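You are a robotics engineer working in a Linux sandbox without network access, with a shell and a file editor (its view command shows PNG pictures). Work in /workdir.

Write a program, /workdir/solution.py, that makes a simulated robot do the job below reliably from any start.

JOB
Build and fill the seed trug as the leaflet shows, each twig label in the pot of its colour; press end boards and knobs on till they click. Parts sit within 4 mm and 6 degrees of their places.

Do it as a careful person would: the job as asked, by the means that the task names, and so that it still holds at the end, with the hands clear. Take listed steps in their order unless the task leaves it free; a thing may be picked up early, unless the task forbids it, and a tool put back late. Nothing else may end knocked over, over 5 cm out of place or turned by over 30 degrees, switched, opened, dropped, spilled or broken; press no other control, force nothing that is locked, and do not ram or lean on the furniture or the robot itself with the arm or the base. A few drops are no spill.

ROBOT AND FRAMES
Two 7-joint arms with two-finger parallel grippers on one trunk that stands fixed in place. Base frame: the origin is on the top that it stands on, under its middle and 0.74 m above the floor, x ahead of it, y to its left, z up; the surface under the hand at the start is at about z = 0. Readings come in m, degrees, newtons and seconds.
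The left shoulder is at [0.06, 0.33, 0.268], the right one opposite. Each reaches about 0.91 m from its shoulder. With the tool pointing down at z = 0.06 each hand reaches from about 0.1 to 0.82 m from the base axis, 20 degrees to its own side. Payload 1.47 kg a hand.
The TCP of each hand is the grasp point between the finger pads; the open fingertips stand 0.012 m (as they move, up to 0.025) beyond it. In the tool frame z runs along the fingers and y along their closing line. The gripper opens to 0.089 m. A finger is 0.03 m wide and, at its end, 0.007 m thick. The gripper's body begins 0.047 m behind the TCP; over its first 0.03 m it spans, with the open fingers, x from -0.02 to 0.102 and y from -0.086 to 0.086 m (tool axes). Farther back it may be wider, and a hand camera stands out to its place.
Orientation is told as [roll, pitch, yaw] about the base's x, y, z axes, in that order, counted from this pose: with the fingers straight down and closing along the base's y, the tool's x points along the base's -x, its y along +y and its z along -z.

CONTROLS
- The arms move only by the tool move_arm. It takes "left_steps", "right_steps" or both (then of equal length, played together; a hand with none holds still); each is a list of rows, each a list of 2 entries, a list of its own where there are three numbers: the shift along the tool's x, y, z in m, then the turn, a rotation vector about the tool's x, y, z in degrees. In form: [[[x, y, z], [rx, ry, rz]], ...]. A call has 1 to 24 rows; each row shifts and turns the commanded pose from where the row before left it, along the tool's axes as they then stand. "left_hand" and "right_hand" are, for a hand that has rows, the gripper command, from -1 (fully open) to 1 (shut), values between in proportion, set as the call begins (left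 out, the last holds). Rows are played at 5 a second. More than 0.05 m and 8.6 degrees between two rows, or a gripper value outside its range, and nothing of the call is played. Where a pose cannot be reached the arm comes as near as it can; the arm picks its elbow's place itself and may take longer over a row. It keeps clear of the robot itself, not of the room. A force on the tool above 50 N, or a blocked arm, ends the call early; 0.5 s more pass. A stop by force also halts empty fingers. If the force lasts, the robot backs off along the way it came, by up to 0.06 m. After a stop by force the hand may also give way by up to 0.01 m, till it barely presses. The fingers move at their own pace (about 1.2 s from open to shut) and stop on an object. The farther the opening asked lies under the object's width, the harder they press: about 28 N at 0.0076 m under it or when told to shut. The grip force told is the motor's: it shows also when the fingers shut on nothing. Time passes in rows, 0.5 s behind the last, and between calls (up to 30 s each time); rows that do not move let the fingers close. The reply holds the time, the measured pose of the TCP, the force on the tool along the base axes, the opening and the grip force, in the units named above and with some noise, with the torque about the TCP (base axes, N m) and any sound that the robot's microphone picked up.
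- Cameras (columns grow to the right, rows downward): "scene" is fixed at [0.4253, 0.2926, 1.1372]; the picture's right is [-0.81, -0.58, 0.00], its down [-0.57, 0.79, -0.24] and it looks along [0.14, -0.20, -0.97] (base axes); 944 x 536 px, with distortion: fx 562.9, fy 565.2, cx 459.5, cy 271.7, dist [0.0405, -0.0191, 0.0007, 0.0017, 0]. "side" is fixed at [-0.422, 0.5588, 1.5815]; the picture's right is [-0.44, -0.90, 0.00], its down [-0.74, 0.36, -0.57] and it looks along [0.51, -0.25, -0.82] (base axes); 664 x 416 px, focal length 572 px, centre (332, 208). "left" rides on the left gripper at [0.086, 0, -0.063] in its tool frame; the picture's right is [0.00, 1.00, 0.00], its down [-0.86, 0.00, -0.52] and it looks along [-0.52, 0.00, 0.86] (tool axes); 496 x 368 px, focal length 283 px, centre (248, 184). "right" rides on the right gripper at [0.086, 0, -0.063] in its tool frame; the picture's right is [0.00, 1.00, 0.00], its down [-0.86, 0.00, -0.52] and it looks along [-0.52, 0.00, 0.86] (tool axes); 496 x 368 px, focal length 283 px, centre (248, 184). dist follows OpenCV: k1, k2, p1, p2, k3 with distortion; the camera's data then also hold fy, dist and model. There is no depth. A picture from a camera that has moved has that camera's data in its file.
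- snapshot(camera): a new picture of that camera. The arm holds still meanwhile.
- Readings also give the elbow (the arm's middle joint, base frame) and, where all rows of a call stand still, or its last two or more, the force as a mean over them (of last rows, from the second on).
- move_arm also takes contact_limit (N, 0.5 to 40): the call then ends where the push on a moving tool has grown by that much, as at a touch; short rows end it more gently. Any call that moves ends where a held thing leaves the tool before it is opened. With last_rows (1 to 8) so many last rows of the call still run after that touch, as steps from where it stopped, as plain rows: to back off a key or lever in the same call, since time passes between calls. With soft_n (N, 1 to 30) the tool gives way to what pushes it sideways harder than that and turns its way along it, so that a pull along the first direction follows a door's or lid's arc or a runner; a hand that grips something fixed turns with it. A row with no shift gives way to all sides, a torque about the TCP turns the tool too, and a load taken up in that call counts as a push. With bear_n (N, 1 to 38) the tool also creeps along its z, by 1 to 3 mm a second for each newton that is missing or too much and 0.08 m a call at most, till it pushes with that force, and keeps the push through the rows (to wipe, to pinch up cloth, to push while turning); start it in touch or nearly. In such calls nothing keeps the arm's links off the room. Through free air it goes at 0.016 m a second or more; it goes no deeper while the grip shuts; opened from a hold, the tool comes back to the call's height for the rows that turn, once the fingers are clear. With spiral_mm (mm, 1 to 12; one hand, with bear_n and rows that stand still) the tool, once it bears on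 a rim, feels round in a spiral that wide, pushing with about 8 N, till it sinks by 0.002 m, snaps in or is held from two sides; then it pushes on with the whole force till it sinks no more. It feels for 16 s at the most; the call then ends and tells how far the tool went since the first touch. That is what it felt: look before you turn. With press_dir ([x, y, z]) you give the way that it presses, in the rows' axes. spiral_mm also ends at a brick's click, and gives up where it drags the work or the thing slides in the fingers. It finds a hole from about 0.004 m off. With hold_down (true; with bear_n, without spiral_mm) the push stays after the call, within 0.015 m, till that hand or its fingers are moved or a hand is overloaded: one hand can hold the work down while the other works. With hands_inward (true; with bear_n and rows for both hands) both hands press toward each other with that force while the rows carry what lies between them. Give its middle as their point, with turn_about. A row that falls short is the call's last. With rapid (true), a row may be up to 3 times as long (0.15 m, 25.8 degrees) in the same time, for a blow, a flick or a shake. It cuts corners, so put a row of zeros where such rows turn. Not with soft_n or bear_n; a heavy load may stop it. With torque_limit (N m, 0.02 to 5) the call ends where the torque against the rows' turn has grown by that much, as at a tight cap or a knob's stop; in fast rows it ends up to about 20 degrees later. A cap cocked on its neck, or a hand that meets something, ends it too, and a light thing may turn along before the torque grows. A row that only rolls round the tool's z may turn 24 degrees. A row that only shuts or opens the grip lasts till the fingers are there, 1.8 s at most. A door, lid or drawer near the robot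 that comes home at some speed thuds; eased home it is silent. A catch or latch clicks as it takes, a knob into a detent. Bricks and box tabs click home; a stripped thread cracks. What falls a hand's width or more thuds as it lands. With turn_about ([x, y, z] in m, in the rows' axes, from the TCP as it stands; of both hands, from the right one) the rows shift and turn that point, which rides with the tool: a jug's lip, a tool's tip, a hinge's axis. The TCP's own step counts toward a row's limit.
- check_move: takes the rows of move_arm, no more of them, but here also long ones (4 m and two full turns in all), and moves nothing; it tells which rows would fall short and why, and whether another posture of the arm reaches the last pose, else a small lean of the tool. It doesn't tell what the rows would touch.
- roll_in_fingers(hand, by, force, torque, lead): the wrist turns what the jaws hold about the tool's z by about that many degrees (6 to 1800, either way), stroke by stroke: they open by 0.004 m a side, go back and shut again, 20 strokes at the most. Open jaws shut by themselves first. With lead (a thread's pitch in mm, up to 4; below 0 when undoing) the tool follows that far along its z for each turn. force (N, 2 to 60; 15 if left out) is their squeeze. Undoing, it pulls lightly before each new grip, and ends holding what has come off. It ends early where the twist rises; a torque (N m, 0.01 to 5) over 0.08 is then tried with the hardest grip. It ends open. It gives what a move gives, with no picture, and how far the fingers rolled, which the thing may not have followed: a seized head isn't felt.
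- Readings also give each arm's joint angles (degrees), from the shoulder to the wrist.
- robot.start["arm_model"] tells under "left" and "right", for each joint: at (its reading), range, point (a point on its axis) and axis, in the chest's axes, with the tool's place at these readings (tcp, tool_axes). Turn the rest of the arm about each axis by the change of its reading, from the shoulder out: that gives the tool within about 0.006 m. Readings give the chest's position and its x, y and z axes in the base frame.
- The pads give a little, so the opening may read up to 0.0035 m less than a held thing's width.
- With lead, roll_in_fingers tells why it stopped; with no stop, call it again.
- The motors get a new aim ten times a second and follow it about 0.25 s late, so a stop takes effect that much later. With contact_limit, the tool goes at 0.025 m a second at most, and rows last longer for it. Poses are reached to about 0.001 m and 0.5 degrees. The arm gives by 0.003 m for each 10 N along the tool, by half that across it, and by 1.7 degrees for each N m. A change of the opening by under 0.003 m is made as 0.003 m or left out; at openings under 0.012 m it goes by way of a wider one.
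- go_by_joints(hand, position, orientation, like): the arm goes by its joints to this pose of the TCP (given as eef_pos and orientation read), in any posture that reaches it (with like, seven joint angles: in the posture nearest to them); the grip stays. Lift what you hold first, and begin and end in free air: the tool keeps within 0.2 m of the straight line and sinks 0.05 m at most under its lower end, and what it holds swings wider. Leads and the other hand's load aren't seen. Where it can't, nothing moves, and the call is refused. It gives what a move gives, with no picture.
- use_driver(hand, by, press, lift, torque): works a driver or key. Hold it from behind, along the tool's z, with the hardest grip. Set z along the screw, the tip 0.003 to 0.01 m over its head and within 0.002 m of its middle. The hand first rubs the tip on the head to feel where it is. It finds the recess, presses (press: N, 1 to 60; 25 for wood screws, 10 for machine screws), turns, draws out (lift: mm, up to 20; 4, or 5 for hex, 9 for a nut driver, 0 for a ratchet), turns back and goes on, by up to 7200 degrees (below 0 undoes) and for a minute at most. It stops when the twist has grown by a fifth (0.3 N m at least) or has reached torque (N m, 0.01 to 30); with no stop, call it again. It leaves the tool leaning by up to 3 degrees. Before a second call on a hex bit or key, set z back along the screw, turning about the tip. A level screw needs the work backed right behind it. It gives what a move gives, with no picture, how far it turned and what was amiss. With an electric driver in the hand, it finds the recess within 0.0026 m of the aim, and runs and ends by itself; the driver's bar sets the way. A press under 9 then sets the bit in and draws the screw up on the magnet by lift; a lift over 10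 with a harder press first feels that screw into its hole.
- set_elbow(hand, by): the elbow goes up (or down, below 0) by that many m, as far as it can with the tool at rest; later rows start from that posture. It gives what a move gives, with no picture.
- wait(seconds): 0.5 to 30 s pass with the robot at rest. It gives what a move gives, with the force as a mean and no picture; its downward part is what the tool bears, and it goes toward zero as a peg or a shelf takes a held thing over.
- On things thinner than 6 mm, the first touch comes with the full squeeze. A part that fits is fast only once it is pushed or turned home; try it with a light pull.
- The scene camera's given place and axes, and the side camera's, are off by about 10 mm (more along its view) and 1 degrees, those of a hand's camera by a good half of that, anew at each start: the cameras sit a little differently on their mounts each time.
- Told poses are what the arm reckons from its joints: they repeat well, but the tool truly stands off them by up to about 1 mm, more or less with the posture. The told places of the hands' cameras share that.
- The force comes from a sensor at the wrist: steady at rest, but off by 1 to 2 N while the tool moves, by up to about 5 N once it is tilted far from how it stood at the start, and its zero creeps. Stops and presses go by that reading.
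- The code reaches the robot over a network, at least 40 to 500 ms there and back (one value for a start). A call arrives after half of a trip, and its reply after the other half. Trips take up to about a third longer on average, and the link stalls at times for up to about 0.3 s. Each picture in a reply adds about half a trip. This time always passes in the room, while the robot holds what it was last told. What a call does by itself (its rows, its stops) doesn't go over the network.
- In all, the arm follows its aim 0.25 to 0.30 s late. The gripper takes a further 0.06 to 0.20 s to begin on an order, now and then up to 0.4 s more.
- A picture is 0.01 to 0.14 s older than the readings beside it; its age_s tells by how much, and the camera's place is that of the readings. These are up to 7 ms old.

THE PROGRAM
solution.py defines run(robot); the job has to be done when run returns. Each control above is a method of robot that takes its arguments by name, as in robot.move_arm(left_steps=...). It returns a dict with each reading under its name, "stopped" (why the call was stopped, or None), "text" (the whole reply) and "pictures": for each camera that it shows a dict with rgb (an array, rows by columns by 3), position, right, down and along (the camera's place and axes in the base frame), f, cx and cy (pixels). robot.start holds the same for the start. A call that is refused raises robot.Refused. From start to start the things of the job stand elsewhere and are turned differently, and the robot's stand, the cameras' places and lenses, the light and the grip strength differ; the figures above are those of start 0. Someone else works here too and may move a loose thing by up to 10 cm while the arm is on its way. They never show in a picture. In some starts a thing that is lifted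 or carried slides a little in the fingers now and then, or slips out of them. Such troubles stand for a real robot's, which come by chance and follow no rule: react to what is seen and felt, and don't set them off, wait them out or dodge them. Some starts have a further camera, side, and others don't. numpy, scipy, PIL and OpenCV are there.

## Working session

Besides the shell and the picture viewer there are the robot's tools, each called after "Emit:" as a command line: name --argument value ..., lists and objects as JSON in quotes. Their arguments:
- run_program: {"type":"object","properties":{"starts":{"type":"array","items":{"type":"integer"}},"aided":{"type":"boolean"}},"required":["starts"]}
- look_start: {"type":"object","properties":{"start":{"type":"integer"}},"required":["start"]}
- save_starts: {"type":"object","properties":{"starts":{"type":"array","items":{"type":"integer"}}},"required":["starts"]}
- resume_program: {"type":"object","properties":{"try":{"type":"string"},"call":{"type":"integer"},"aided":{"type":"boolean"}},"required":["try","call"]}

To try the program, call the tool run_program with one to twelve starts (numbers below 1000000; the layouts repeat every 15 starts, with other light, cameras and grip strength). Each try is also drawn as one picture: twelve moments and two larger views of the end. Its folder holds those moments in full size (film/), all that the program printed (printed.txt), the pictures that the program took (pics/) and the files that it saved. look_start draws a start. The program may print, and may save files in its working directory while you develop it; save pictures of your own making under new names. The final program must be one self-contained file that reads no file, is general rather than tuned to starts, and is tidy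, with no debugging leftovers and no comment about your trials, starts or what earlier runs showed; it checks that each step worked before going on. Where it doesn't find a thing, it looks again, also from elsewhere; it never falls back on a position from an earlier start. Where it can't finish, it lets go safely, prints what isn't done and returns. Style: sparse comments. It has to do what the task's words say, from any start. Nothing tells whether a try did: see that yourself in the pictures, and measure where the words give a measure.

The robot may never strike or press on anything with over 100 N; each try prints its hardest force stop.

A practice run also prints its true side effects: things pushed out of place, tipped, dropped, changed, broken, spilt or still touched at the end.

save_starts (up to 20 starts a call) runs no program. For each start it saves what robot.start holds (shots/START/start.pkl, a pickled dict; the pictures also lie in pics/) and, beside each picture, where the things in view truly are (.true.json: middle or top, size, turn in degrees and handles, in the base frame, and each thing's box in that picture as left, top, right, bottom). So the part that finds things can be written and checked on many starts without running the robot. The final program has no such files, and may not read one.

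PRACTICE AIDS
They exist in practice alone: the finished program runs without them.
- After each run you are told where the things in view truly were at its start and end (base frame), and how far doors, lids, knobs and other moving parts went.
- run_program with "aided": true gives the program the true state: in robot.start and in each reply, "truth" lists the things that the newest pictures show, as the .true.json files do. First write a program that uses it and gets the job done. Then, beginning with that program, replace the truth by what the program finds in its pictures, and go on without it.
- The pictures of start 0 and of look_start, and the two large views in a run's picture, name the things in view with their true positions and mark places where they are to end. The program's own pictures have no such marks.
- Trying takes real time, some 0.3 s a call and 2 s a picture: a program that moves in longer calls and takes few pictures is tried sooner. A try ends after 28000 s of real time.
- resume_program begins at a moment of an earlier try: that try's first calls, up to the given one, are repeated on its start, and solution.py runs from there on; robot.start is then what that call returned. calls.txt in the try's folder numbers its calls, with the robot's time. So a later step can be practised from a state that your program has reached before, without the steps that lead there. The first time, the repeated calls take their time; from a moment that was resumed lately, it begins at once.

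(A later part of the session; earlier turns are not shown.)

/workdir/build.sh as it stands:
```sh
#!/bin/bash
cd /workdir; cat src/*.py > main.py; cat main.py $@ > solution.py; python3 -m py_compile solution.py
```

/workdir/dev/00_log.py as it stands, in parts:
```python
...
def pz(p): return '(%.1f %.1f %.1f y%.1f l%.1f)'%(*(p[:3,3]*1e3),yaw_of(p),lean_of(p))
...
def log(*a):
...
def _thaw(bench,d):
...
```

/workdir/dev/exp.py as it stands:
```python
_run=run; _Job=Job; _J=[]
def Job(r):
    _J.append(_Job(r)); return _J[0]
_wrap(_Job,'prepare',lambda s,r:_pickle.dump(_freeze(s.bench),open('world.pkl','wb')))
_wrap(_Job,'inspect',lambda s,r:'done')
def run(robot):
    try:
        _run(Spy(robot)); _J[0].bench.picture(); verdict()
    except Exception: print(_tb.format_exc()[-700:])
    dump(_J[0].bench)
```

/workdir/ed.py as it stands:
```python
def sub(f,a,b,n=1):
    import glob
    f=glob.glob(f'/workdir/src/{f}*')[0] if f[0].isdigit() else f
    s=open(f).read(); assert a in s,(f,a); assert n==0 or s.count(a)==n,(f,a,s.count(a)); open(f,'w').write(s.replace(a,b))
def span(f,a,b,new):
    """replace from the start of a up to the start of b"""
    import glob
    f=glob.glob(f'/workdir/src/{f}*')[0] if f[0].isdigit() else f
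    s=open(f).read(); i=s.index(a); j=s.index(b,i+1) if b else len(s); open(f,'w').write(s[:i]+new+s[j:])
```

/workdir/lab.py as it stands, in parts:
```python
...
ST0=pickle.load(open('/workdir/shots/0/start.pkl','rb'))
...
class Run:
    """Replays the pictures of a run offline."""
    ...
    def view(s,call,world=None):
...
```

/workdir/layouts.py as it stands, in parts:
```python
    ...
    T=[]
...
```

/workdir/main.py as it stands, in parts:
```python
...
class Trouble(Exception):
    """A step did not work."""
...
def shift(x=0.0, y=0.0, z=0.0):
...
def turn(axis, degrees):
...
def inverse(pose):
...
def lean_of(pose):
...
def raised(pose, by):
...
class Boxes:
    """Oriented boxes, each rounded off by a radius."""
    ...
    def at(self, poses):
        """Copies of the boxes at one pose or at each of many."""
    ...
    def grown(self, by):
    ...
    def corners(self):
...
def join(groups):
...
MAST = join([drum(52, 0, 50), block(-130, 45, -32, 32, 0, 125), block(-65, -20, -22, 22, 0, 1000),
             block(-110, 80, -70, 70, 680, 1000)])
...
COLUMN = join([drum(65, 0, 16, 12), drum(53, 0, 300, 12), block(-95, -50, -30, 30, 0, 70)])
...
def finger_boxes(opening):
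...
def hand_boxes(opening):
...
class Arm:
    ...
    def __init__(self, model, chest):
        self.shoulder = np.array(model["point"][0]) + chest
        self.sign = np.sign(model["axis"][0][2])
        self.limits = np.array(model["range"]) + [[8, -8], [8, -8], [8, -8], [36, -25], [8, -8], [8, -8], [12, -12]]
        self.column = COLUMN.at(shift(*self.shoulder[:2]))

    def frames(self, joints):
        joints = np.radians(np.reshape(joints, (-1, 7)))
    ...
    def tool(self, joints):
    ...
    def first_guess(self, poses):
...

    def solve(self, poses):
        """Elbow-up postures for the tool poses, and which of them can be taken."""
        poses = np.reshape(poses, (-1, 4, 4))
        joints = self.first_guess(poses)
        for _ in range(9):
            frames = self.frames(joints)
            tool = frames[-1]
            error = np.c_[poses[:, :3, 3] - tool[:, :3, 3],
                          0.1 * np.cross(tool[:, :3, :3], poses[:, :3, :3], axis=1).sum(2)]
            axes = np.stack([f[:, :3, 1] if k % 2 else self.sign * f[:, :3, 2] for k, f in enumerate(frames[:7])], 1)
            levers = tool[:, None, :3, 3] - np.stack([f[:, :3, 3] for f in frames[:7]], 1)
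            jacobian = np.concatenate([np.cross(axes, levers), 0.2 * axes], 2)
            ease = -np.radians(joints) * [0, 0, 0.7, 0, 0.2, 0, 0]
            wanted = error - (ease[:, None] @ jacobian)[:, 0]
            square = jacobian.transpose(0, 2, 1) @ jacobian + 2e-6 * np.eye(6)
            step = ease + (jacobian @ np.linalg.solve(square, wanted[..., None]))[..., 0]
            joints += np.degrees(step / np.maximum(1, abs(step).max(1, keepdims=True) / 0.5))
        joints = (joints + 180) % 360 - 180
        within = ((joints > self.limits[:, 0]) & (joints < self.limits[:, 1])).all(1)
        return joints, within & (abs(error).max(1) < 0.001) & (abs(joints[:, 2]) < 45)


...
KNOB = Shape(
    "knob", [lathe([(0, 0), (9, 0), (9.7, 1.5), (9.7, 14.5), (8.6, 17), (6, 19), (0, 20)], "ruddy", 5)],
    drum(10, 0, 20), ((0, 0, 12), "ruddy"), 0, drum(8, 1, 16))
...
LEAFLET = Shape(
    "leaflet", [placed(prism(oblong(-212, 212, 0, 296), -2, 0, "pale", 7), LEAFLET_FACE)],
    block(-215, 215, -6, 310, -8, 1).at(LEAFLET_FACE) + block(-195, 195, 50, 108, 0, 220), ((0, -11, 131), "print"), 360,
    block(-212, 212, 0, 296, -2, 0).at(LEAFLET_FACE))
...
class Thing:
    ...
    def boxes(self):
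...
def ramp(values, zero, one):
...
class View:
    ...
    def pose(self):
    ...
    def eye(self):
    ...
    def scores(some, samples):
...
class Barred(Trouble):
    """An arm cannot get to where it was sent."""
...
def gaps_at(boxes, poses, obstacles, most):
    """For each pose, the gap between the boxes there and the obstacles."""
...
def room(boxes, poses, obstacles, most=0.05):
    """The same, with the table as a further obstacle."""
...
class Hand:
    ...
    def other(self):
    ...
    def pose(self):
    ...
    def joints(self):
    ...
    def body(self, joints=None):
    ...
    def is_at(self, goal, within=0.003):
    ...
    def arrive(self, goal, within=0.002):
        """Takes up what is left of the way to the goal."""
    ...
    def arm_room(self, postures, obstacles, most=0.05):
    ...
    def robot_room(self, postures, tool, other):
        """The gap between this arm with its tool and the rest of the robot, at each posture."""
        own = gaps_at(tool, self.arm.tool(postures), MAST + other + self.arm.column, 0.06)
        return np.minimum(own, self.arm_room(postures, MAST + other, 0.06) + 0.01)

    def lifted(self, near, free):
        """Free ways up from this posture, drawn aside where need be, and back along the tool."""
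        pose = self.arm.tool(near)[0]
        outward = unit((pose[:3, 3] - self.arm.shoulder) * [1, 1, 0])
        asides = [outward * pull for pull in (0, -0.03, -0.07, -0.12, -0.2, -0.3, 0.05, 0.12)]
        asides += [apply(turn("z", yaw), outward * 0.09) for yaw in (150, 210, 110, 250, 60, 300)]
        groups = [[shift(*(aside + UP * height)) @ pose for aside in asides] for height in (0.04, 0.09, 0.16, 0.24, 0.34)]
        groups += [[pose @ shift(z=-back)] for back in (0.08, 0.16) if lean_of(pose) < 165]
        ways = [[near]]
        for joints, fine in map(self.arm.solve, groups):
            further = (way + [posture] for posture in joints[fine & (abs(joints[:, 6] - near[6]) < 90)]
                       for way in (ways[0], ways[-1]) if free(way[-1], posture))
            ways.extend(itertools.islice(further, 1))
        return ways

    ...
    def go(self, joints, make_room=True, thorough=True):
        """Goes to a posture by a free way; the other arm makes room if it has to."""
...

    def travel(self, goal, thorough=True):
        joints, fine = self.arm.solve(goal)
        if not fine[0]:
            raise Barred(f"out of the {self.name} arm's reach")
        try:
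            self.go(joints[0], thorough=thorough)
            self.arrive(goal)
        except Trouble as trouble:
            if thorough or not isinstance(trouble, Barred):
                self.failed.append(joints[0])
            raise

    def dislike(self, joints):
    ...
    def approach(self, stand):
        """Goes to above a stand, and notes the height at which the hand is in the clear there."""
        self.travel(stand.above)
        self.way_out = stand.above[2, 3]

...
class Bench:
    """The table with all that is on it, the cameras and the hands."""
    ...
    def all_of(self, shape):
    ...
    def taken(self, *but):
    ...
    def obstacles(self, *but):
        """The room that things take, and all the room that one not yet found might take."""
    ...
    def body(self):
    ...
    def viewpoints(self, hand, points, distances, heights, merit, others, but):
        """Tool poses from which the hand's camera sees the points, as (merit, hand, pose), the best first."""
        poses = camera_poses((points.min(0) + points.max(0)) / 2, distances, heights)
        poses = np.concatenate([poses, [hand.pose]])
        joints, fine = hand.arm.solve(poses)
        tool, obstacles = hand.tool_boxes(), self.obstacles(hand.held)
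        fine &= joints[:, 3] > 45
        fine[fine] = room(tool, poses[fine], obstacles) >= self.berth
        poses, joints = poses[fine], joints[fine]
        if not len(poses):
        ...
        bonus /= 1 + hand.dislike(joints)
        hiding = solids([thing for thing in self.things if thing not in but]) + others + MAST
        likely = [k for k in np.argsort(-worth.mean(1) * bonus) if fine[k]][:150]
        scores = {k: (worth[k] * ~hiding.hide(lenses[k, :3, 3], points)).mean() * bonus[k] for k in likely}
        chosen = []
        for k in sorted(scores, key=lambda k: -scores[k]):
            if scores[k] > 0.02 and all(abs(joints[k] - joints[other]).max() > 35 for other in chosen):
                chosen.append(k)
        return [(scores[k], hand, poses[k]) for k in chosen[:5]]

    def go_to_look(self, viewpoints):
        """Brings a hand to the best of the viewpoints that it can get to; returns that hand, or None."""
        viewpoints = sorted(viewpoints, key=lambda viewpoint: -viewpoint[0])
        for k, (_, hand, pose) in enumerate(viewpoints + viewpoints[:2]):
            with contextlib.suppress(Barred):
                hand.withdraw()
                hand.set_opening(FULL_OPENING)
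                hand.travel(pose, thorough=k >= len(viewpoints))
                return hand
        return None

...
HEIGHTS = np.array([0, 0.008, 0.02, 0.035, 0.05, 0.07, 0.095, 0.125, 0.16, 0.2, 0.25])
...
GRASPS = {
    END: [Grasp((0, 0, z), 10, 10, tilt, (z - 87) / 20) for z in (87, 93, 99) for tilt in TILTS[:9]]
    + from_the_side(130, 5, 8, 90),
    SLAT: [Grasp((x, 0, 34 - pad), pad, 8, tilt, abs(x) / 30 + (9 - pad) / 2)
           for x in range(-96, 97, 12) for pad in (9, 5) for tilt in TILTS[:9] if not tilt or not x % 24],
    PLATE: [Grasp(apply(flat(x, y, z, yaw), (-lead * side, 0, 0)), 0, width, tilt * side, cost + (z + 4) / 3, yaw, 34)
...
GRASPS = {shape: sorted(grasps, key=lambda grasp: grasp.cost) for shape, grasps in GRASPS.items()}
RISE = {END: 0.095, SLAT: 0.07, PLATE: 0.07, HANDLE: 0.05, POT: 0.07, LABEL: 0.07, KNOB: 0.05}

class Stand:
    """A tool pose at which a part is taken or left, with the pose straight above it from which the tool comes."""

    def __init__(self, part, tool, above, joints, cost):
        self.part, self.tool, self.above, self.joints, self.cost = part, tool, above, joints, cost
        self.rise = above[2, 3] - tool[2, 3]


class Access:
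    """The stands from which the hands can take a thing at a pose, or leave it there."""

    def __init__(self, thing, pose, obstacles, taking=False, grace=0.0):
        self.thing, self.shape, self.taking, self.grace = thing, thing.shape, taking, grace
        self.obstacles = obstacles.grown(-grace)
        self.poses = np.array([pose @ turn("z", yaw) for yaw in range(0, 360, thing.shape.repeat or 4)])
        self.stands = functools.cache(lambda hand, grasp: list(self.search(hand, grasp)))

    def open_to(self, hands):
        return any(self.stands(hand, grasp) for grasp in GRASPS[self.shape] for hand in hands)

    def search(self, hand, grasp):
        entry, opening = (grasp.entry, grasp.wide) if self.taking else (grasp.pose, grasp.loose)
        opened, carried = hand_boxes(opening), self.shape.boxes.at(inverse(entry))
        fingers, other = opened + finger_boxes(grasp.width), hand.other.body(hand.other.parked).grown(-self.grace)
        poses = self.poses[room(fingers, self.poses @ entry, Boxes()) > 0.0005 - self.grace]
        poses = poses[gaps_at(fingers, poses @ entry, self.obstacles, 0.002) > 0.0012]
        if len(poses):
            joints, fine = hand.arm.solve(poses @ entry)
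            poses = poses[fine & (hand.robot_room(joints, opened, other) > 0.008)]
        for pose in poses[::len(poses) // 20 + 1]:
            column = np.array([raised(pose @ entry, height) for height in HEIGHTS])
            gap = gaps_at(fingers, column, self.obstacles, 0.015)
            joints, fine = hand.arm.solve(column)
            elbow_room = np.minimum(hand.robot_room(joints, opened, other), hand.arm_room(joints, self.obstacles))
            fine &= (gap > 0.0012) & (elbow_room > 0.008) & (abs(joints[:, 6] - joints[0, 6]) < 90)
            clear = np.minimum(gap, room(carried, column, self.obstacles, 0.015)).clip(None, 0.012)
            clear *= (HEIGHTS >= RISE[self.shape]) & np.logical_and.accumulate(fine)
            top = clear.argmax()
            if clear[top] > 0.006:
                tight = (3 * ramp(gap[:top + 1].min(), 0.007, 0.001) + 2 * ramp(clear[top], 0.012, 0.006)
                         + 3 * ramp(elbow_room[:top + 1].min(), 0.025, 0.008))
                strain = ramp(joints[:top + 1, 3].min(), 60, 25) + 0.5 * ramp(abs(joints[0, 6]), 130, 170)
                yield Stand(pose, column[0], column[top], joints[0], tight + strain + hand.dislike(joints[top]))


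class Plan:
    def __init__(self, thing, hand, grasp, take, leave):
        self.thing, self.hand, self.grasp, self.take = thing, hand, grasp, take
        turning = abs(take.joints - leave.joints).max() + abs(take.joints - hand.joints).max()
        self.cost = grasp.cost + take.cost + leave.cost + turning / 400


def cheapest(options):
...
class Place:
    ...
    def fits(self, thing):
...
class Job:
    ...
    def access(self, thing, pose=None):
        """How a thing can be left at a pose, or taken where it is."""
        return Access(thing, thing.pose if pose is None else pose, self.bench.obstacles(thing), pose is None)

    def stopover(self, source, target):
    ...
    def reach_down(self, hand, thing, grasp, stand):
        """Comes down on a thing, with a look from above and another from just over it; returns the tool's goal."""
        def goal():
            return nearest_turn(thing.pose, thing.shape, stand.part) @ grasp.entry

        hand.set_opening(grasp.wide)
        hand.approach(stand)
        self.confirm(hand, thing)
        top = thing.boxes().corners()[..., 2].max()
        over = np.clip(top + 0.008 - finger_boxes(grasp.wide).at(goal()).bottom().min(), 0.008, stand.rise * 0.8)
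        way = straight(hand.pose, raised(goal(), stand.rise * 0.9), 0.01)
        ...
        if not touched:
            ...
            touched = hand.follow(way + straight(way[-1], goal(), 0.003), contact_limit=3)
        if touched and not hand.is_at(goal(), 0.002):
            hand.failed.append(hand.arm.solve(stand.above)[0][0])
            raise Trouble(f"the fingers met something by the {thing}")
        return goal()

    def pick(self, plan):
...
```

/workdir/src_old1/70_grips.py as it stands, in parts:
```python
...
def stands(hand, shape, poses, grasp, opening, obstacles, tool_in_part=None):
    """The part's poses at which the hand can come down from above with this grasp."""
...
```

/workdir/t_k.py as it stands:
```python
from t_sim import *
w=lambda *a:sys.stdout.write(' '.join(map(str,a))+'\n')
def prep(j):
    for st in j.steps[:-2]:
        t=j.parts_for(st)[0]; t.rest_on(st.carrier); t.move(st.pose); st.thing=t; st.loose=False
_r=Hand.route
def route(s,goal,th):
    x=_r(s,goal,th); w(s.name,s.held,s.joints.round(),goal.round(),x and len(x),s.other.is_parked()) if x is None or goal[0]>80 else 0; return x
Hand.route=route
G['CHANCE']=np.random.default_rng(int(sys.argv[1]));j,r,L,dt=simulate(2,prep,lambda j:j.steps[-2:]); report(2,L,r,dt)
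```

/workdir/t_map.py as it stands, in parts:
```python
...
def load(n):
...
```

```bash
cd /workdir && python3 t_x.py 2>&1 | tail -30; cat > t_k3.py <<'E'
from t_map import *
w=lambda *a:sys.stdout.write(' '.join(map(str,a))+'\n')
r=Run('023_start32'); r.view(676); b=r.bench
L=b.all_of(LEAFLET)[0]; w(pz(L.pose)); w((L.boxes().corners()[0]*1e3).round())
k=[t for t in b.all_of(KNOB) if t.pose[1,3]<-.3][0]; w(pz(k.pose))
h=b.hands[1]; w(ST0['arm_model']['right']['range'], h.arm.shoulder)
h.arm.limits[3,1]+=22
obs=b.obstacles(k)
for g in GRASPS[KNOB][:13]:
    P=np.array([k.pose@turn('z',y)@g.entry for y in range(0,360,4)])
    q,f=h.arm.solve(P); gap=gaps_at(hand_boxes(g.wide),P,obs,.05); own=h.robot_room(q,hand_boxes(g.wide),Boxes()); ar=h.arm_room(q,obs)
    ok=f&(gap>0.001)&(own>0)&(ar>0)
    if ok.any():
        i=np.nonzero(ok)[0]; j=i[q[i,3].argmin()]
        w('tilt %.0f'%(180-lean_of(g.pose)),len(i),'yaw',j*4,q[j].round(),'gap %.0f own %.0f arm %.0f'%(gap[j]*1e3,own[j]*1e3,ar[j]*1e3))
E
python3 t_k3.py
```

```text
022_start35 204 l [  17 -115  125] out l5-l1 -1 palm-l1 26 l4-mast 28 the other arm; short by 0.004 m and 0.0
022_start37 249 r [209 258 152] out palm-l1 9 l5-l1 39 fing-l1 58 the other arm; short by 0.008 m and 4.0
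022_start37 261 r [148 225 175] out palm-l1 -4 l5-l1 27 l4-l1 38 the other arm; short by 0.005 m and 0.0
022_start37 294 r [122 147 196] out cam-l1 9 l5-mast 38 l4-mast 53 the other arm; short by 0.006 m and 1.0
022_start41 197 l [ 124 -183  202] out palm-l1 27 fing-l1 37 l5-l1 42 the other arm; short by 0.007 m and 4.0
022_start41 522 r [113 162 122] out l5-l1 -0 palm-l1 13 fing-col 44 the other arm; short by 0.008 m and 1.0
022_start41 528 r [149 161 104] out l5-l1 1 palm-l1 16 l4-l1 39 the other arm; short by 0.005 m and 5.0
022_start42 643 l [ 220 -230   89] out l5-l1 23 palm-l1 30 l4-l1 35 the other arm; short by 0.013 m and 1.0
023_start32 677 l [ 215 -305   76] parked l3-mast 9 l5-mast 23 fing-col 24 the robot's body; short by 0.004 m and 
023_start6/ 90 r [267  55 201] out l5-l1 20 palm-l1 42 l5-l3 56 the other arm; short by 0.006 m and 0.0
(475.1 -308.1 -0.3 y179.9 l0.0)
[[ 690. -222.   -4.]
 [ 690. -214.    1.]
 [ 690. -389.  264.]
 [ 690. -382.  269.]
 [ 260. -221.   -4.]
 [ 260. -214.    1.]
 [ 260. -389.  264.]
 [ 260. -381.  269.]]
(218.8 -319.2 0.0 y2.0 l0.0)
[[-175.0, 175.0], [-116.0, 118.0], [-175.0, 175.0], [-3.0, 181.0], [-175.0, 175.0], [-95.0, 178.0], [-175.0, 175.0]] [ 0.0599 -0.3301  0.268 ]
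tilt 50 6 yaw 76 [-50.  -4.  -1. 172.  44.  58.  11.] gap 2 own 27 arm 32
tilt 60 14 yaw 76 [-59.   9.   2. 165.  42.  64.   5.] gap 4 own 27 arm 50
```

```bash
cd /workdir && ls -la dev; grep -l "resume\|_thaw" dev/* *.py | head; sed -n 1,5p runs/023_start32/calls.txt; sed -n 665,672p runs/023_start32/calls.txt | cut -c1-150; nproc; free -g
```

```text
total 48
drwxr-xr-x  2 agent agent 4096 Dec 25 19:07 .
drwxr-xr-x 13 agent agent 4096 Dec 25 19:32 ..
-rw-r--r--  1 agent agent 7655 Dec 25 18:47 00_log.py
-rw-r--r--  1 agent agent  237 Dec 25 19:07 cfg.py
-rw-r--r--  1 agent agent 1217 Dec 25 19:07 drop.py
-rw-r--r--  1 agent agent  361 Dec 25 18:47 exp.py
-rw-r--r--  1 agent agent  248 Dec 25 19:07 floors.py
-rw-r--r--  1 agent agent 1034 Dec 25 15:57 joints.py
-rw-r--r--  1 agent agent  728 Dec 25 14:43 park.py
-rw-r--r--  1 agent agent  473 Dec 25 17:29 press.py
-rw-r--r--  1 agent agent  191 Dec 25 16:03 survey.py
dev/00_log.py
lab.py
solution.py
t_b.py
t_b2.py
t_k2.py
t_map.py
t_plan.py
t_r.py
t_sim.py
1 2.5 s move_arm
2 6.8 s go_by_joints
3 8.1 s go_by_joints
4 10.1 s move_arm
5 14.2 s go_by_joints
665 1307.6 s move_arm
666 1307.8 s snapshot
667 1308.2 s snapshot
668 1311.0 s move_arm
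669 1314.4 s go_by_joints
670 1317.4 s go_by_joints
671 1319.8 s go_by_joints
672 1341.7 s go_by_joints
2
               total        used        free      shared  buff/cache   available
Mem:               3           0           3           0           0           3
Swap:              0           0           0
```

```bash
cd /workdir && cat > mkresume.py <<'E'
"""mkresume.py RUN logcall(a picture) -> dev/resume.py ; prints the call for resume_program"""
import sys,glob,pickle,base64,zlib,re
d=glob.glob(f'/workdir/runs/{sys.argv[1]}*')[0]; c=int(sys.argv[2]); snaps,_=pickle.load(open(d+'/snaps.pkl','rb'))
c=max(k for k in snaps if k<=c); F=snaps[c][1]; ST0=pickle.load(open('/workdir/shots/0/start.pkl','rb'))
F['state']['arm_model']=ST0['arm_model']
ref=sum(1 for l in open(d+'/log.txt') if 'REFUSED' in l and int(l.split()[0])<=c)
open('/workdir/dev/resume.py','w').write('''
import base64 as _b64, zlib as _zl
_F=_pickle.loads(_zl.decompress(_b64.b64decode(%r)))
_B0=Bench.__init__
def _B1(s,r):
    r.start=dict(_F['state']); _B0(s,r); _thaw(s,_F); s.survey=lambda:None
    for h in s.hands: h.way_out=None
Bench.__init__=_B1
_prep=_Job.prepare
def _prep2(s):
    _prep(s)
    for st in s.steps:
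        t=[t for t in s.bench.all_of(st.shape) if st.fits(t) and t.colour==st.colour and t.carrier]
        if t: st.thing,st.loose=t[0],False
    s.fetch_early=lambda:None
_Job.prepare=_prep2
'''%base64.b64encode(zlib.compress(pickle.dumps(F))).decode())
print(d.split('/')[-1],'call',c-ref,'log',c)
E
python3 - <<'E'
from ed import *
sub('20',"[36, -25], [8, -8], [8, -8], [12, -12]]","[36, -9], [8, -8], [8, -8], [12, -12]]")
sub('50','''        own = gaps_at(tool, self.arm.tool(postures), MAST + other + self.arm.column, 0.06)
        return np.minimum(own, self.arm_room(postures, MAST + other, 0.06) + 0.01)
''','''        own = gaps_at(tool, self.arm.tool(postures), MAST + other + self.arm.column + self.arm.crown, 0.06)
        return np.minimum(own, self.arm_room(postures, MAST.grown(0.015) + other, 0.06) + 0.01)
''')
sub('20','''        self.column = COLUMN.at(shift(*self.shoulder[:2]))
''','''        self.column = COLUMN.at(shift(*self.shoulder[:2]))
        self.crown = Boxes(shift(*self.shoulder), [0, 0, 0], 0.1)
''')
sub('70',"strain = ramp(joints[:top + 1, 3].min(), 60, 25) + 0.5 * ramp(abs(joints[0, 6]), 130, 170)",
"""elbow = joints[:top + 1, 3]
                strain = ramp(elbow.min(), 60, 25) + 3 * ramp(elbow.max(), 150, 172) + ramp(abs(joints[0, 6]), 130, 210)""")
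E
./build.sh dev/00_log.py dev/exp.py; time python3 t_k.py 1 | tail -8 | cut -c1-300
```

```text
2: 20 calls 33s robot, 16s cpu | SAY KNOB: NO WAY TO TAKE THE KNOB x16; SAY END GAVE UP ON THE KNOB
real	0m16.920s
user	0m16.641s
sys	0m0.264s
```

```bash
cd /workdir && cat > t_k3.py <<'E'
from t_map import *
w=lambda *a:sys.stdout.write(' '.join(map(str,a))+'\n')
r=Run('023_start32'); r.view(676); b=r.bench
k=[t for t in b.all_of(KNOB) if t.pose[1,3]<-.3][0]; w(pz(k.pose))
obs=b.obstacles(k)
for h in b.hands:
 for g in GRASPS[KNOB][:13]:
  for dx in (0,.008,-.008):
    P=np.array([k.pose@turn('z',y)@g.entry@shift(dx) for y in range(0,360,4)])
    q,f=h.arm.solve(P); gap=gaps_at(hand_boxes(g.wide),P,obs,.05); own=h.robot_room(q,hand_boxes(g.wide),h.other.body(h.other.parked)); ar=h.arm_room(q,obs)
    ok=f&(gap>0.001)&(own>0.004)&(ar>0.004)
    if ok.any():
        i=np.nonzero(ok)[0]; j=i[np.minimum(gap[i]*2,np.minimum(own[i],ar[i])).argmax()]
        col=np.array([raised(P[j],z) for z in HEIGHTS[:6]]); qc,fc=h.arm.solve(col)
        w(h.name,'tilt %.0f'%(180-lean_of(g.pose)),dx,len(i),'yaw',j*4,q[j].round(),'gap %.0f own %.0f arm %.0f'%(gap[j]*1e3,own[j]*1e3,ar[j]*1e3),qc[:,3].round(),(h.robot_room(qc,hand_boxes(g.wide),h.other.body(h.other.parked))*1e3).round(),fc*1)
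E
python3 t_k3.py
```

```text
(218.8 -319.2 0.0 y2.0 l0.0)
left tilt 40 -0.008 1 yaw 116 [ 99.  44. -19. 115.  17. -14.  10.] gap 4 own 9 arm 50 [115. 116. 116. 117. 117. 118.] [  9.  13.  10.   1.  -6. -14.] [1 1 1 1 1 1]
left tilt 50 -0.008 1 yaw 112 [ 88.  47.  -6. 117.  21. -34.  -2.] gap 3 own 7 arm 50 [117. 118. 119. 120. 120. 121.] [ 7.  7.  7. 15. 23. 12.] [1 1 1 1 1 1]
left tilt 60 0 1 yaw 112 [ 86.  52.  -2. 116.  20. -49.  -3.] gap 4 own 7 arm 14 [116. 117. 118. 119. 120. 122.] [ 7.  8.  9.  8.  8. 15.] [1 1 1 1 1 1]
left tilt 60 0.008 1 yaw 112 [ 86.  51.  -2. 116.  20. -48.  -3.] gap 3 own 9 arm 21 [116. 117. 118. 119. 120. 121.] [ 9.  9.  9.  9.  9. 19.] [1 1 1 1 1 1]
right tilt 50 0.008 1 yaw 76 [-51.  -2.  -0. 171.  45.  57.  10.] gap 3 own 27 arm 38 [171. 172. 172. 173. 173. 173.] [27. 27. 27. 27. 27. 27.] [1 1 0 0 0 0]
right tilt 60 0 7 yaw 68 [-64.   7.   2. 169.  46.  63.   4.] gap 15 own 19 arm 50 [169. 169. 170. 171. 172. 172.] [19. 19. 19. 19. 19. 19.] [1 1 1 1 1 0]
right tilt 60 0.008 9 yaw 72 [-63.  10.   2. 166.  44.  62.   3.] gap 10 own 23 arm 50 [166. 167. 167. 168. 169. 169.] [23. 23. 23. 23. 23. 23.] [1 1 1 1 1 1]
right tilt 60 -0.008 7 yaw 68 [-63.   4.   1. 170.  46.  64.   5.] gap 13 own 19 arm 50 [170. 170. 171. 172. 173. 173.] [19. 19. 19. 19. 19. 19.] [1 1 1 0 0 0]
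```

```bash
cd /workdir && cat > t_k3.py <<'E'
from t_map import *
w=lambda *a:sys.stdout.write(' '.join(map(str,a))+'\n')
r=Run('023_start32'); r.view(676); b=r.bench
k=[t for t in b.all_of(KNOB) if t.pose[1,3]<-.3][0]; w(pz(k.pose))
obs=b.obstacles(k); h=b.hands[0]
for name,park in (('std',h.other.parked),('fwd',[0,-25,0,111,0,94,0]),('fwd2',[0,-15,0,100,0,94,0]),('out',[-100,30,0,90,0,60,0]),('back',[-150,0,0,40,0,20,0]),('none',None)):
 other=h.other.body(np.array(park,float)) if park is not None else h.other.arm.column
 for g in GRASPS[KNOB][:13]:
  for dx in (0,.008,-.008):
    P=np.array([k.pose@turn('z',y)@g.entry@shift(dx) for y in range(0,360,2)])
    q,f=h.arm.solve(P); gap=gaps_at(hand_boxes(g.wide),P,obs,.05); own=h.robot_room(q,hand_boxes(g.wide),other); ar=h.arm_room(q,obs)
    ok=f&(gap>0.001)&(own>0.004)&(ar>0.004)
    if ok.any():
        i=np.nonzero(ok)[0]; j=i[np.minimum(gap[i]*2,np.minimum(own[i],ar[i])).argmax()]
        col=np.array([raised(P[j],z) for z in HEIGHTS[:6]]); qc,fc=h.arm.solve(col)
        w(name,'tilt %.0f'%(180-lean_of(g.pose)),dx,len(i),'yaw',j*2,q[j].round(),'gap %.0f own %.0f arm %.0f'%(gap[j]*1e3,own[j]*1e3,ar[j]*1e3),(h.robot_room(qc,hand_boxes(g.wide),other)*1e3).round(),fc*1)
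E
python3 t_k3.py | grep -v "0.008"
```

```text
(218.8 -319.2 0.0 y2.0 l0.0)
std tilt 40 0 1 yaw 118 [103.  45. -23. 114.  16. -12.  14.] gap 3 own 7 arm 50 [  7.   7.   2.  -7. -14. -21.] [1 1 1 1 1 1]
std tilt 60 0 1 yaw 112 [ 86.  52.  -2. 116.  20. -49.  -3.] gap 4 own 7 arm 14 [ 7.  8.  9.  8.  8. 15.] [1 1 1 1 1 1]
fwd tilt 30 0 1 yaw 122 [ 94.  41. -18. 107. -12.   6.  39.] gap 1 own 5 arm 50 [  5.   3.   1.  -0. -11. -15.] [1 1 1 1 1 1]
fwd tilt 30 0 1 yaw 302 [  94.   41.  -18.  107.  -12.    6. -141.] gap 1 own 5 arm 50 [  5.   3.   1.  -0. -11. -15.] [1 1 1 1 1 1]
fwd tilt 40 0 1 yaw 118 [103.  45. -23. 114.  16. -12.  14.] gap 3 own 7 arm 50 [ 7.  7.  8.  0. -7. -7.] [1 1 1 1 1 1]
fwd tilt 60 0 1 yaw 112 [ 86.  52.  -2. 116.  20. -49.  -3.] gap 4 own 7 arm 14 [ 7.  8.  9.  8.  8. 15.] [1 1 1 1 1 1]
fwd2 tilt 30 0 1 yaw 122 [ 94.  41. -18. 107. -12.   6.  39.] gap 1 own 5 arm 50 [  5.   3.   0.  -0. -11. -15.] [1 1 1 1 1 1]
fwd2 tilt 30 0 1 yaw 302 [  94.   41.  -18.  107.  -12.    6. -141.] gap 1 own 5 arm 50 [  5.   3.   0.  -0. -11. -15.] [1 1 1 1 1 1]
fwd2 tilt 40 0 1 yaw 118 [103.  45. -23. 114.  16. -12.  14.] gap 3 own 7 arm 50 [ 7.  7.  8.  0. -7. -7.] [1 1 1 1 1 1]
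fwd2 tilt 60 0 1 yaw 112 [ 86.  52.  -2. 116.  20. -49.  -3.] gap 4 own 7 arm 14 [ 7.  8.  9.  8.  8. 15.] [1 1 1 1 1 1]
out tilt 30 0 1 yaw 122 [ 94.  41. -18. 107. -12.   6.  39.] gap 1 own 5 arm 50 [  5.  -0.  -8. -16. -22. -23.] [1 1 1 1 1 1]
out tilt 30 0 1 yaw 302 [  94.   41.  -18.  107.  -12.    6. -141.] gap 1 own 5 arm 50 [  5.  -0.  -8. -16. -22. -23.] [1 1 1 1 1 1]
out tilt 40 0 1 yaw 118 [103.  45. -23. 114.  16. -12.  14.] gap 3 own 7 arm 50 [ 7.  7.  8.  9.  5. -5.] [1 1 1 1 1 1]
out tilt 60 0 1 yaw 112 [ 86.  52.  -2. 116.  20. -49.  -3.] gap 4 own 7 arm 14 [ 7.  8.  9.  8.  8. 15.] [1 1 1 1 1 1]
back tilt 30 0 5 yaw 126 [ 95.  42. -20. 106. -16.   8.  47.] gap 6 own 10 arm 50 [10.  7.  4.  0. -3. -6.] [1 1 1 1 1 1]
back tilt 30 0 5 yaw 306 [  95.   42.  -20.  106.  -16.    8. -133.] gap 6 own 10 arm 50 [10.  7.  4.  0. -3. -6.] [1 1 1 1 1 1]
back tilt 40 0 1 yaw 118 [103.  45. -23. 114.  16. -12.  14.] gap 3 own 7 arm 50 [7. 7. 8. 5. 5. 5.] [1 1 1 1 1 1]
back tilt 60 0 1 yaw 112 [ 86.  52.  -2. 116.  20. -49.  -3.] gap 4 own 7 arm 14 [ 7.  8.  9.  8.  8. 15.] [1 1 1 1 1 1]
none tilt 10 0 5 yaw 166 [81. 49. -3. 79. -9. 48. 73.] gap 6 own 20 arm 30 [20. 20. 20. 20. 21. 22.] [1 1 1 1 1 1]
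none tilt 10 0 6 yaw 328 [  80.   47.   -3.   83.   -8.   43. -126.] gap 3 own 17 arm 27 [17. 17. 17. 17. 17. 17.] [1 1 1 1 1 1]
none tilt 20 0 2 yaw 132 [ 84.  42.  -7.  97. -15.  25.  46.] gap 2 own 14 arm 49 [14. 14. 14. 14. 14. 14.] [1 1 1 1 1 1]
none tilt 20 0 5 yaw 314 [  84.   43.   -7.   96.  -16.   26. -131.] gap 6 own 10 arm 50 [10. 10. 10. 10. 10. 10.] [1 1 1 1 1 1]
none tilt 30 0 8 yaw 126 [ 95.  42. -20. 106. -16.   8.  47.] gap 6 own 11 arm 50 [11. 15. 20. 24. 24. 24.] [1 1 1 1 1 1]
none tilt 30 0 8 yaw 306 [  95.   42.  -20.  106.  -16.    8. -133.] gap 6 own 11 arm 50 [11. 15. 20. 24. 24. 24.] [1 1 1 1 1 1]
none tilt 40 0 1 yaw 118 [103.  45. -23. 114.  16. -12.  14.] gap 3 own 7 arm 50 [ 7.  7.  8.  9. 12. 17.] [1 1 1 1 1 1]
none tilt 60 0 1 yaw 112 [ 86.  52.  -2. 116.  20. -49.  -3.] gap 4 own 7 arm 14 [ 7.  8.  9.  8.  8. 15.] [1 1 1 1 1 1]
```

```bash
cd /workdir && python3 - <<'E'
from ed import *
sub('20',"[36, -9], [8, -8], [8, -8], [12, -12]]","[36, -6], [8, -8], [8, -8], [12, -12]]")
E
./build.sh dev/00_log.py dev/exp.py; time python3 t_k.py 1 | tail -8 | cut -c1-300; python3 mkresume.py 023_start32 668; ./build.sh dev/00_log.py dev/exp.py dev/resume.py
```

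```text
2: 20 calls 33s robot, 17s cpu | SAY KNOB: NO WAY TO TAKE THE KNOB x16; SAY END GAVE UP ON THE KNOB
023_start32 call 667 log 668
real	0m17.516s
user	0m17.266s
sys	0m0.282s
```

```bash
cd /workdir && cat > t_k3.py <<'E'
from t_map import *
w=lambda *a:sys.stdout.write(' '.join(map(str,a))+'\n')
r=Run('023_start32'); r.view(676)
for b in r.bench,load(2):
  k=[t for t in b.all_of(KNOB) if t.pose[1,3]<-.3][0]; w(pz(k.pose),pz(b.all_of(LEAFLET)[0].pose))
  A=Access(k,k.pose,b.obstacles(k),True)
  for h in b.hands:
   for g in GRASPS[KNOB]:
    S=A.stands(h,g)
    if S: s=cheapest(S); w(h.name,'tilt %.0f'%(180-lean_of(g.pose)),len(S),s.joints.round(),s.cost,s.rise)
E
python3 t_k3.py
```

```text
(218.8 -319.2 0.0 y2.0 l0.0) (475.1 -308.1 -0.3 y179.9 l0.0)
(218.2 -319.6 0.0 y-3.7 l0.0) (475.8 -307.8 -0.2 y179.8 l0.2)
```

```bash
cd /workdir && cat > t_k3.py <<'E'
from t_map import *
w=lambda *a:sys.stdout.write(' '.join(map(str,a))+'\n')
r=Run('023_start32'); r.view(676); b=r.bench
k=[t for t in b.all_of(KNOB) if t.pose[1,3]<-.3][0]; obs=b.obstacles(k); h=b.hands[1]; other=h.other.body(h.other.parked)
for g in GRASPS[KNOB]:
  if abs(180-lean_of(g.pose)-60)>1: continue
  F=hand_boxes(g.wide)+finger_boxes(g.width)
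  for y in range(0,360,4):
    P=k.pose@turn('z',y)@g.entry; col=np.array([raised(P,z) for z in HEIGHTS[:7]]); q,f=h.arm.solve(col); gap=gaps_at(F,col,obs,.015)
    if f[0] and gap[0]>0: w(y,(room(F,P[None],Boxes())*1e3).round(1),q[:,3].round(),f*1,(gap*1e3).round(),(h.robot_room(q,hand_boxes(g.wide),other)*1e3).round())
E
python3 t_k3.py
```

```text
56 [-33.5] [174. 175. 176. 177. 178. 179. 179.] [1 0 0 0 0 0 0] [15. 15. 15. 15. 15. 15. 15.] [ 11.  11.  11.  11.  11.   3. -11.]
60 [-33.5] [172. 173. 174. 175. 176. 177. 176.] [1 1 1 0 0 0 0] [15. 15. 15. 15. 15. 15. 15.] [11. 11. 11. 11. 11. 11. -4.]
64 [-33.5] [171. 171. 172. 173. 174. 174. 174.] [1 1 1 1 1 1 1] [15. 15. 15. 15. 15. 15. 15.] [15. 15. 15. 15. 15. 15.  3.]
68 [-33.5] [169. 169. 170. 171. 172. 172. 172.] [1 1 1 1 1 1 1] [15. 15. 15. 15. 15. 15. 15.] [19. 19. 19. 19. 19. 19. 11.]
72 [-33.5] [167. 168. 168. 169. 170. 170. 170.] [1 1 1 1 1 1 1] [9. 9. 9. 9. 9. 9. 9.] [23. 23. 23. 23. 23. 23. 18.]
76 [-33.5] [165. 166. 167. 167. 168. 168. 168.] [1 1 1 1 1 1 1] [4. 4. 4. 4. 4. 4. 4.] [27. 27. 27. 27. 27. 27. 25.]
292 [-33.5] [167. 168. 169. 169. 170. 170. 170.] [1 1 1 1 1 1 1] [ 4.  6.  8. 12. 15. 15. 11.] [24. 24. 24. 24. 24. 24. 18.]
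296 [-33.5] [169. 170. 170. 171. 172. 172. 172.] [1 1 1 1 1 1 1] [ 9. 11. 13. 15. 15. 15. 12.] [20. 20. 20. 20. 20. 20. 10.]
300 [-33.5] [171. 171. 172. 173. 174. 174. 174.] [1 1 1 1 1 1 1] [15. 15. 15. 15. 15. 15. 14.] [16. 16. 16. 16. 16. 16.  3.]
304 [-33.5] [173. 173. 174. 175. 176. 177. 177.] [1 1 1 0 0 0 0] [15. 15. 15. 15. 15. 15. 15.] [12. 12. 12. 12. 12. 11. -4.]
308 [-33.5] [174. 175. 176. 177. 178. 179. 179.] [1 0 0 0 0 0 0] [15. 15. 15. 15. 15. 15. 15.] [  9.   9.   9.   9.   9.   3. -11.]
```

```bash
cd /workdir && cat > t_k4.py <<'E'
from t_map import *
w=lambda *a:sys.stdout.write(' '.join(map(str,a))+'\n')
r=Run('023_start32'); r.view(676); b=r.bench
k=[t for t in b.all_of(KNOB) if t.pose[1,3]<-.3][0]; obs=b.obstacles(k); rng=np.random.default_rng(0)
def solve(s,poses,joints):
    for _ in range(25):
        frames=s.frames(joints); tool=frames[-1]
        error=np.c_[poses[:,:3,3]-tool[:,:3,3],0.1*np.cross(tool[:,:3,:3],poses[:,:3,:3],axis=1).sum(2)]
        axes=np.stack([f[:,:3,1] if k%2 else s.sign*f[:,:3,2] for k,f in enumerate(frames[:7])],1)
        levers=tool[:,None,:3,3]-np.stack([f[:,:3,3] for f in frames[:7]],1)
        J=np.concatenate([np.cross(axes,levers),0.2*axes],2); sq=J.transpose(0,2,1)@J+2e-5*np.eye(6)
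        step=(J@np.linalg.solve(sq,error[...,None]))[...,0]; joints=joints+np.degrees(step/np.maximum(1,abs(step).max(1,keepdims=True)/.5))
    joints=(joints+180)%360-180
    good=(np.einsum('nij,nij->n',tool[:,:3,:3],poses[:,:3,:3])>2.99)
    return joints,((joints>s.limits[:,0])&(joints<s.limits[:,1])).all(1)&(abs(error).max(1)<.001)&good
for h in b.hands:
  other=h.other.body(h.other.parked); res=[]
  for g in GRASPS[KNOB][:13]:
    F=hand_boxes(g.wide)+finger_boxes(g.width)
    P=np.array([k.pose@turn('z',y)@g.entry for y in range(0,360,6)])
    P=P[(room(F,P,Boxes())>0)&(gaps_at(F,P,obs,.02)>.003)]
    if not len(P): continue
    P=np.repeat(P,60,0); q,f=solve(h.arm,P,rng.uniform(*h.arm.limits.T,size=(len(P),7))); P,q=P[f],q[f]
    if not len(P): continue
    gap=gaps_at(F,P,obs,.02); own=np.concatenate([h.robot_room(x,hand_boxes(g.wide),other) for x in np.array_split(q,10) if len(x)]); ar=np.concatenate([h.arm_room(x,obs) for x in np.array_split(q,10) if len(x)])
    sc=np.minimum(gap*2,np.minimum(own,ar))
    for j in np.argsort(-sc)[:2]:
        if sc[j]>.005: w(h.name,'tilt %.0f'%(180-lean_of(g.pose)),q[j].round(),'gap %.0f own %.0f arm %.0f'%(gap[j]*1e3,own[j]*1e3,ar[j]*1e3),(sc>.008).sum())
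E
python3 t_k4.py
```

```text
left tilt 40 [  16.  108.   91.  111. -143.   82.   68.] gap 6 own 13 arm 20 10
left tilt 40 [  16.   96.   85.  110. -136.   74.   75.] gap 6 own 13 arm 37 10
left tilt 40 [-149.  -58. -124.  105. -114.   43.  -85.] gap 6 own 13 arm 50 7
left tilt 40 [ 76.  40.  -3. 102. -95.   9. -72.] gap 6 own 13 arm 50 7
left tilt 50 [  89.   41.  -14.  101. -130.   12.  151.] gap 11 own 17 arm 50 33
left tilt 50 [  84.   40.   -9.  102. -128.   15.  147.] gap 11 own 17 arm 50 33
left tilt 60 [-152.  -63. -122.  114. -149.   58.  119.] gap 15 own 16 arm 50 57
left tilt 60 [  21.   74.   66.  116. -153.   63.  109.] gap 15 own 16 arm 50 57
right tilt 20 [  45.    5.  -96.  171. -130.  -29.   13.] gap 3 own 8 arm 27 0
right tilt 20 [  45.   21.  -96.  174. -114.  -42.   -5.] gap 3 own 8 arm 27 0
right tilt 20 [ -20.    0.  -29.  169. -137.  -27. -159.] gap 3 own 8 arm 27 0
right tilt 20 [ 157.   -0.  154.  169. -137.  -26. -159.] gap 3 own 8 arm 27 0
right tilt 30 [ -67.   11.    4.  167. -135.  -31.    4.] gap 7 own 9 arm 38 5
right tilt 30 [  73.  -17. -131.  164. -153.  -25.   28.] gap 7 own 9 arm 42 5
right tilt 30 [   4.   23.  -67.  172. -114.  -47.  161.] gap 7 own 9 arm 50 4
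right tilt 30 [  65.  -22. -119.  162. -165.  -24. -136.] gap 7 own 9 arm 32 4
right tilt 40 [  -7.   42.  -59.  168. -109.  -66.  -34.] gap 11 own 19 arm 50 48
right tilt 40 [ 158.  -31.  133.  167. -116.  -54.  -27.] gap 11 own 19 arm 50 48
right tilt 40 [-101.   27.   33.  159. -154.  -30. -161.] gap 11 own 19 arm 48 42
right tilt 40 [ -13.   37.  -55.  167. -112.  -60.  149.] gap 11 own 19 arm 50 42
right tilt 50 [-129.   61.   66.  154.  151.  -37.   81.] gap 15 own 17 arm 50 66
right tilt 50 [ -66.   34.  -10.  157. -132.  -46.  -16.] gap 15 own 17 arm 50 66
right tilt 60 [-138.   24.   67.  170.   19.   51. -156.] gap 9 own 23 arm 50 61
right tilt 60 [  29.  -39. -112.  170.   -6.   49. -138.] gap 9 own 23 arm 50 61
```

```bash
cd /workdir && python3 - <<'E'
from ed import *
sub('20',"[36, -6], [8, -8], [8, -8], [12, -12]]","[36, -18], [8, -8], [8, -8], [12, -12]]")
sub('20','''    def solve(self, poses):
        """Elbow-up postures for the tool poses, and which of them can be taken."""
        poses = np.reshape(poses, (-1, 4, 4))
        joints = self.first_guess(poses)
        for _ in range(9):''','''    def flipped_guess(self, poses):
        """Postures with the wrist turned over, which reach nearer to the shoulder."""
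        joints = self.solve(poses)[0]
        roll = -150 * np.sign(joints[:, 4])
        return np.c_[joints[:, :2], 0 * roll, joints[:, 3].clip(None, 150), roll, -joints[:, 5], joints[:, 6] + 180]

    def solve(self, poses, like=None):
        """Elbow-up postures for the tool poses, or those nearest to `like`; and which of them can be taken."""
        poses = np.reshape(poses, (-1, 4, 4))
        like = self.first_guess(poses) if like is None else np.broadcast_to(like, (len(poses), 7))
        joints = like.astype(float)
        for _ in range(10):''')
sub('20',"ease = -np.radians(joints) * [0, 0, 0.7, 0, 0.2, 0, 0]","ease = np.radians(like - joints) * [0, 0, 0.7, 0, 0.2, 0, 0]")
sub('50',"for joints, fine in map(self.arm.solve, groups):","for joints, fine in (self.arm.solve(group, near) for group in groups):")
sub('50','''    def travel(self, goal, thorough=True):
        joints, fine = self.arm.solve(goal)
        if not fine[0]:
            raise Barred(f"out of the {self.name} arm's reach")
        try:
            self.go(joints[0], thorough=thorough)
            self.arrive(goal)
        except Trouble as trouble:
            if thorough or not isinstance(trouble, Barred):
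                self.failed.append(joints[0])
            raise
''','''    def travel(self, joints, thorough=True):
        try:
            self.go(joints, thorough=thorough)
            self.arrive(self.arm.tool(joints)[0])
        except Trouble as trouble:
            if thorough or not isinstance(trouble, Barred):
                self.failed.append(joints)
            raise
''')
sub('50',"        self.travel(stand.above)\n","        self.travel(stand.joints_above)\n")
sub('60','''"""Tool poses from which the hand's camera sees the points, as (merit, hand, pose), the best first."""''','''"""Postures from which the hand's camera sees the points, as (merit, hand, joints), the best first."""''')
sub('60',"return [(scores[k], hand, poses[k]) for k in chosen[:5]]","return [(scores[k], hand, joints[k]) for k in chosen[:5]]")
sub('60',"for k, (_, hand, pose) in enumerate(","for k, (_, hand, joints) in enumerate(")
sub('60',"hand.travel(pose, thorough","hand.travel(joints, thorough")
span('70','class Stand:','class Plan:','''class Stand:
    """A tool pose at which a part is taken or left, with the pose straight above it from which the tool comes."""

    def __init__(self, part, tools, postures, cost):
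        self.part, self.cost = part, cost
        self.tool, self.above, self.joints, self.joints_above = tools[0], tools[-1], postures[0], postures[-1]
        self.rise = self.above[2, 3] - self.tool[2, 3]


class Access:
    """The stands from which the hands can take a thing at a pose, or leave it there."""

    def __init__(self, thing, pose, obstacles, taking=False, grace=0.0, flipped=False):
        self.thing, self.shape, self.taking, self.grace, self.flipped = thing, thing.shape, taking, grace, flipped
        self.obstacles = obstacles.grown(-grace)
        self.poses = np.array([pose @ turn("z", yaw) for yaw in range(0, 360, thing.shape.repeat or 4)])
        self.stands = functools.cache(lambda hand, grasp: list(self.search(hand, grasp)))

    def open_to(self, hands):
        return any(self.stands(hand, grasp) for grasp in GRASPS[self.shape] for hand in hands)

    def search(self, hand, grasp):
        entry, opening = (grasp.entry, grasp.wide) if self.taking else (grasp.pose, grasp.loose)
        opened, carried = hand_boxes(opening), self.shape.boxes.at(inverse(entry))
        fingers, other = opened + finger_boxes(grasp.width), hand.other.body(hand.other.parked).grown(-self.grace)
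        poses = self.poses[room(fingers, self.poses @ entry, Boxes()) > 0.0005 - self.grace]
        poses = poses[gaps_at(fingers, poses @ entry, self.obstacles, 0.002) > 0.0012]
        if not len(poses):
            return
        postures, fine = hand.arm.solve(poses @ entry, hand.arm.flipped_guess(poses @ entry) if self.flipped else None)
        fine = np.flatnonzero(fine & (hand.robot_room(postures, opened, other) > 0.008))
        for k in fine[::len(fine) // 20 + 1]:
            column = np.array([raised(poses[k] @ entry, height) for height in HEIGHTS])
            gap = gaps_at(fingers, column, self.obstacles, 0.015)
            joints, fine = hand.arm.solve(column, postures[k] if self.flipped else None)
            elbow_room = np.minimum(hand.robot_room(joints, opened, other), hand.arm_room(joints, self.obstacles))
            fine &= (gap > 0.0012) & (elbow_room > 0.008) & (abs(joints[:, 6] - joints[0, 6]) < 90)
            clear = np.minimum(gap, room(carried, column, self.obstacles, 0.015)).clip(None, 0.012)
            clear *= (HEIGHTS >= RISE[self.shape]) & np.logical_and.accumulate(fine)
            way = slice(clear.argmax() + 1)
            tight = (3 * ramp(gap[way].min(), 0.007, 0.001) + 2 * ramp(clear.max(), 0.012, 0.006)
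                     + 3 * ramp(elbow_room[way].min(), 0.025, 0.008))
            strain = (ramp(joints[way, 3].min(), 60, 25) + 2 * ramp(joints[way, 3].max(), 150, 165)
                      + ramp(abs(joints[0, 6]), 130, 210))
            dislike = hand.dislike(joints[way][-1])
            if clear.max() > 0.006 and dislike < 12:
                yield Stand(poses[k], column[way], joints[way], tight + strain + dislike)


''')
sub('80','''        return Access(thing, thing.pose if pose is None else pose, self.bench.obstacles(thing), pose is None)
''','''        obstacles = self.bench.obstacles(thing)
        if pose is not None:
            return Access(thing, pose, obstacles)
        access = Access(thing, thing.pose, obstacles, True)
        return access if access.open_to(self.bench.hands) else Access(thing, thing.pose, obstacles, True, flipped=True)
''')
sub('80','''        if touched and not hand.is_at(goal(), 0.002):
            hand.failed.append(hand.arm.solve(stand.above)[0][0])
            raise Trouble(f"the fingers met something by the {thing}")
        return goal()
''','''        if not hand.is_at(goal(), 0.002 if touched else 0.005):
            hand.failed.append(stand.joints_above)
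            raise Trouble(f"the fingers did not get to the {thing}")
        return goal()
''')
E
grep -n "travel(\|\.above\|stand.joints" src/*.py | cut -c1-150; ./build.sh dev/00_log.py dev/exp.py; time python3 t_k.py 1 | tail -8 | cut -c1-300
```

```text
src/50_hand.py:359:    def travel(self, joints, thorough=True):
src/50_hand.py:374:        self.travel(stand.joints_above)
src/50_hand.py:375:        self.way_out = stand.above[2, 3]
src/60_bench.py:93:                hand.travel(joints, thorough=k >= len(viewpoints))
src/70_grips.py:62:        self.tool, self.above, self.joints, self.joints_above = tools[0], tools[-1], postures[0], postures[-1]
src/70_grips.py:63:        self.rise = self.above[2, 3] - self.tool[2, 3]
src/80_job.py:119:                return min(stands, key=lambda stand: stand.cost + abs(stand.joints - hand.joints).max() / 400)
src/80_job.py:152:            hand.failed.append(stand.joints_above)
src/80_job.py:176:        others = hand.body() + hand.body(stand.joints)
right None [ 68.  22.   1. 153.  54. -77.  -4.] [ -74.   34.    1.  151. -144.  -56.   -3.] None False
right None [ 68.  22.   1. 153.  54. -77.  -4.] [ -74.   34.    1.  151. -144.  -56.   -3.] None True
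2: 56 calls 92s robot, 31s cpu | knob right t60 c7.1; EXPLORE NONE CPU9.5; SAY KNOB: NO FREE WAY FOR THE RIGHT ARM; knob left t60 c7.9
real	0m31.973s
user	0m31.441s
sys	0m0.317s
```

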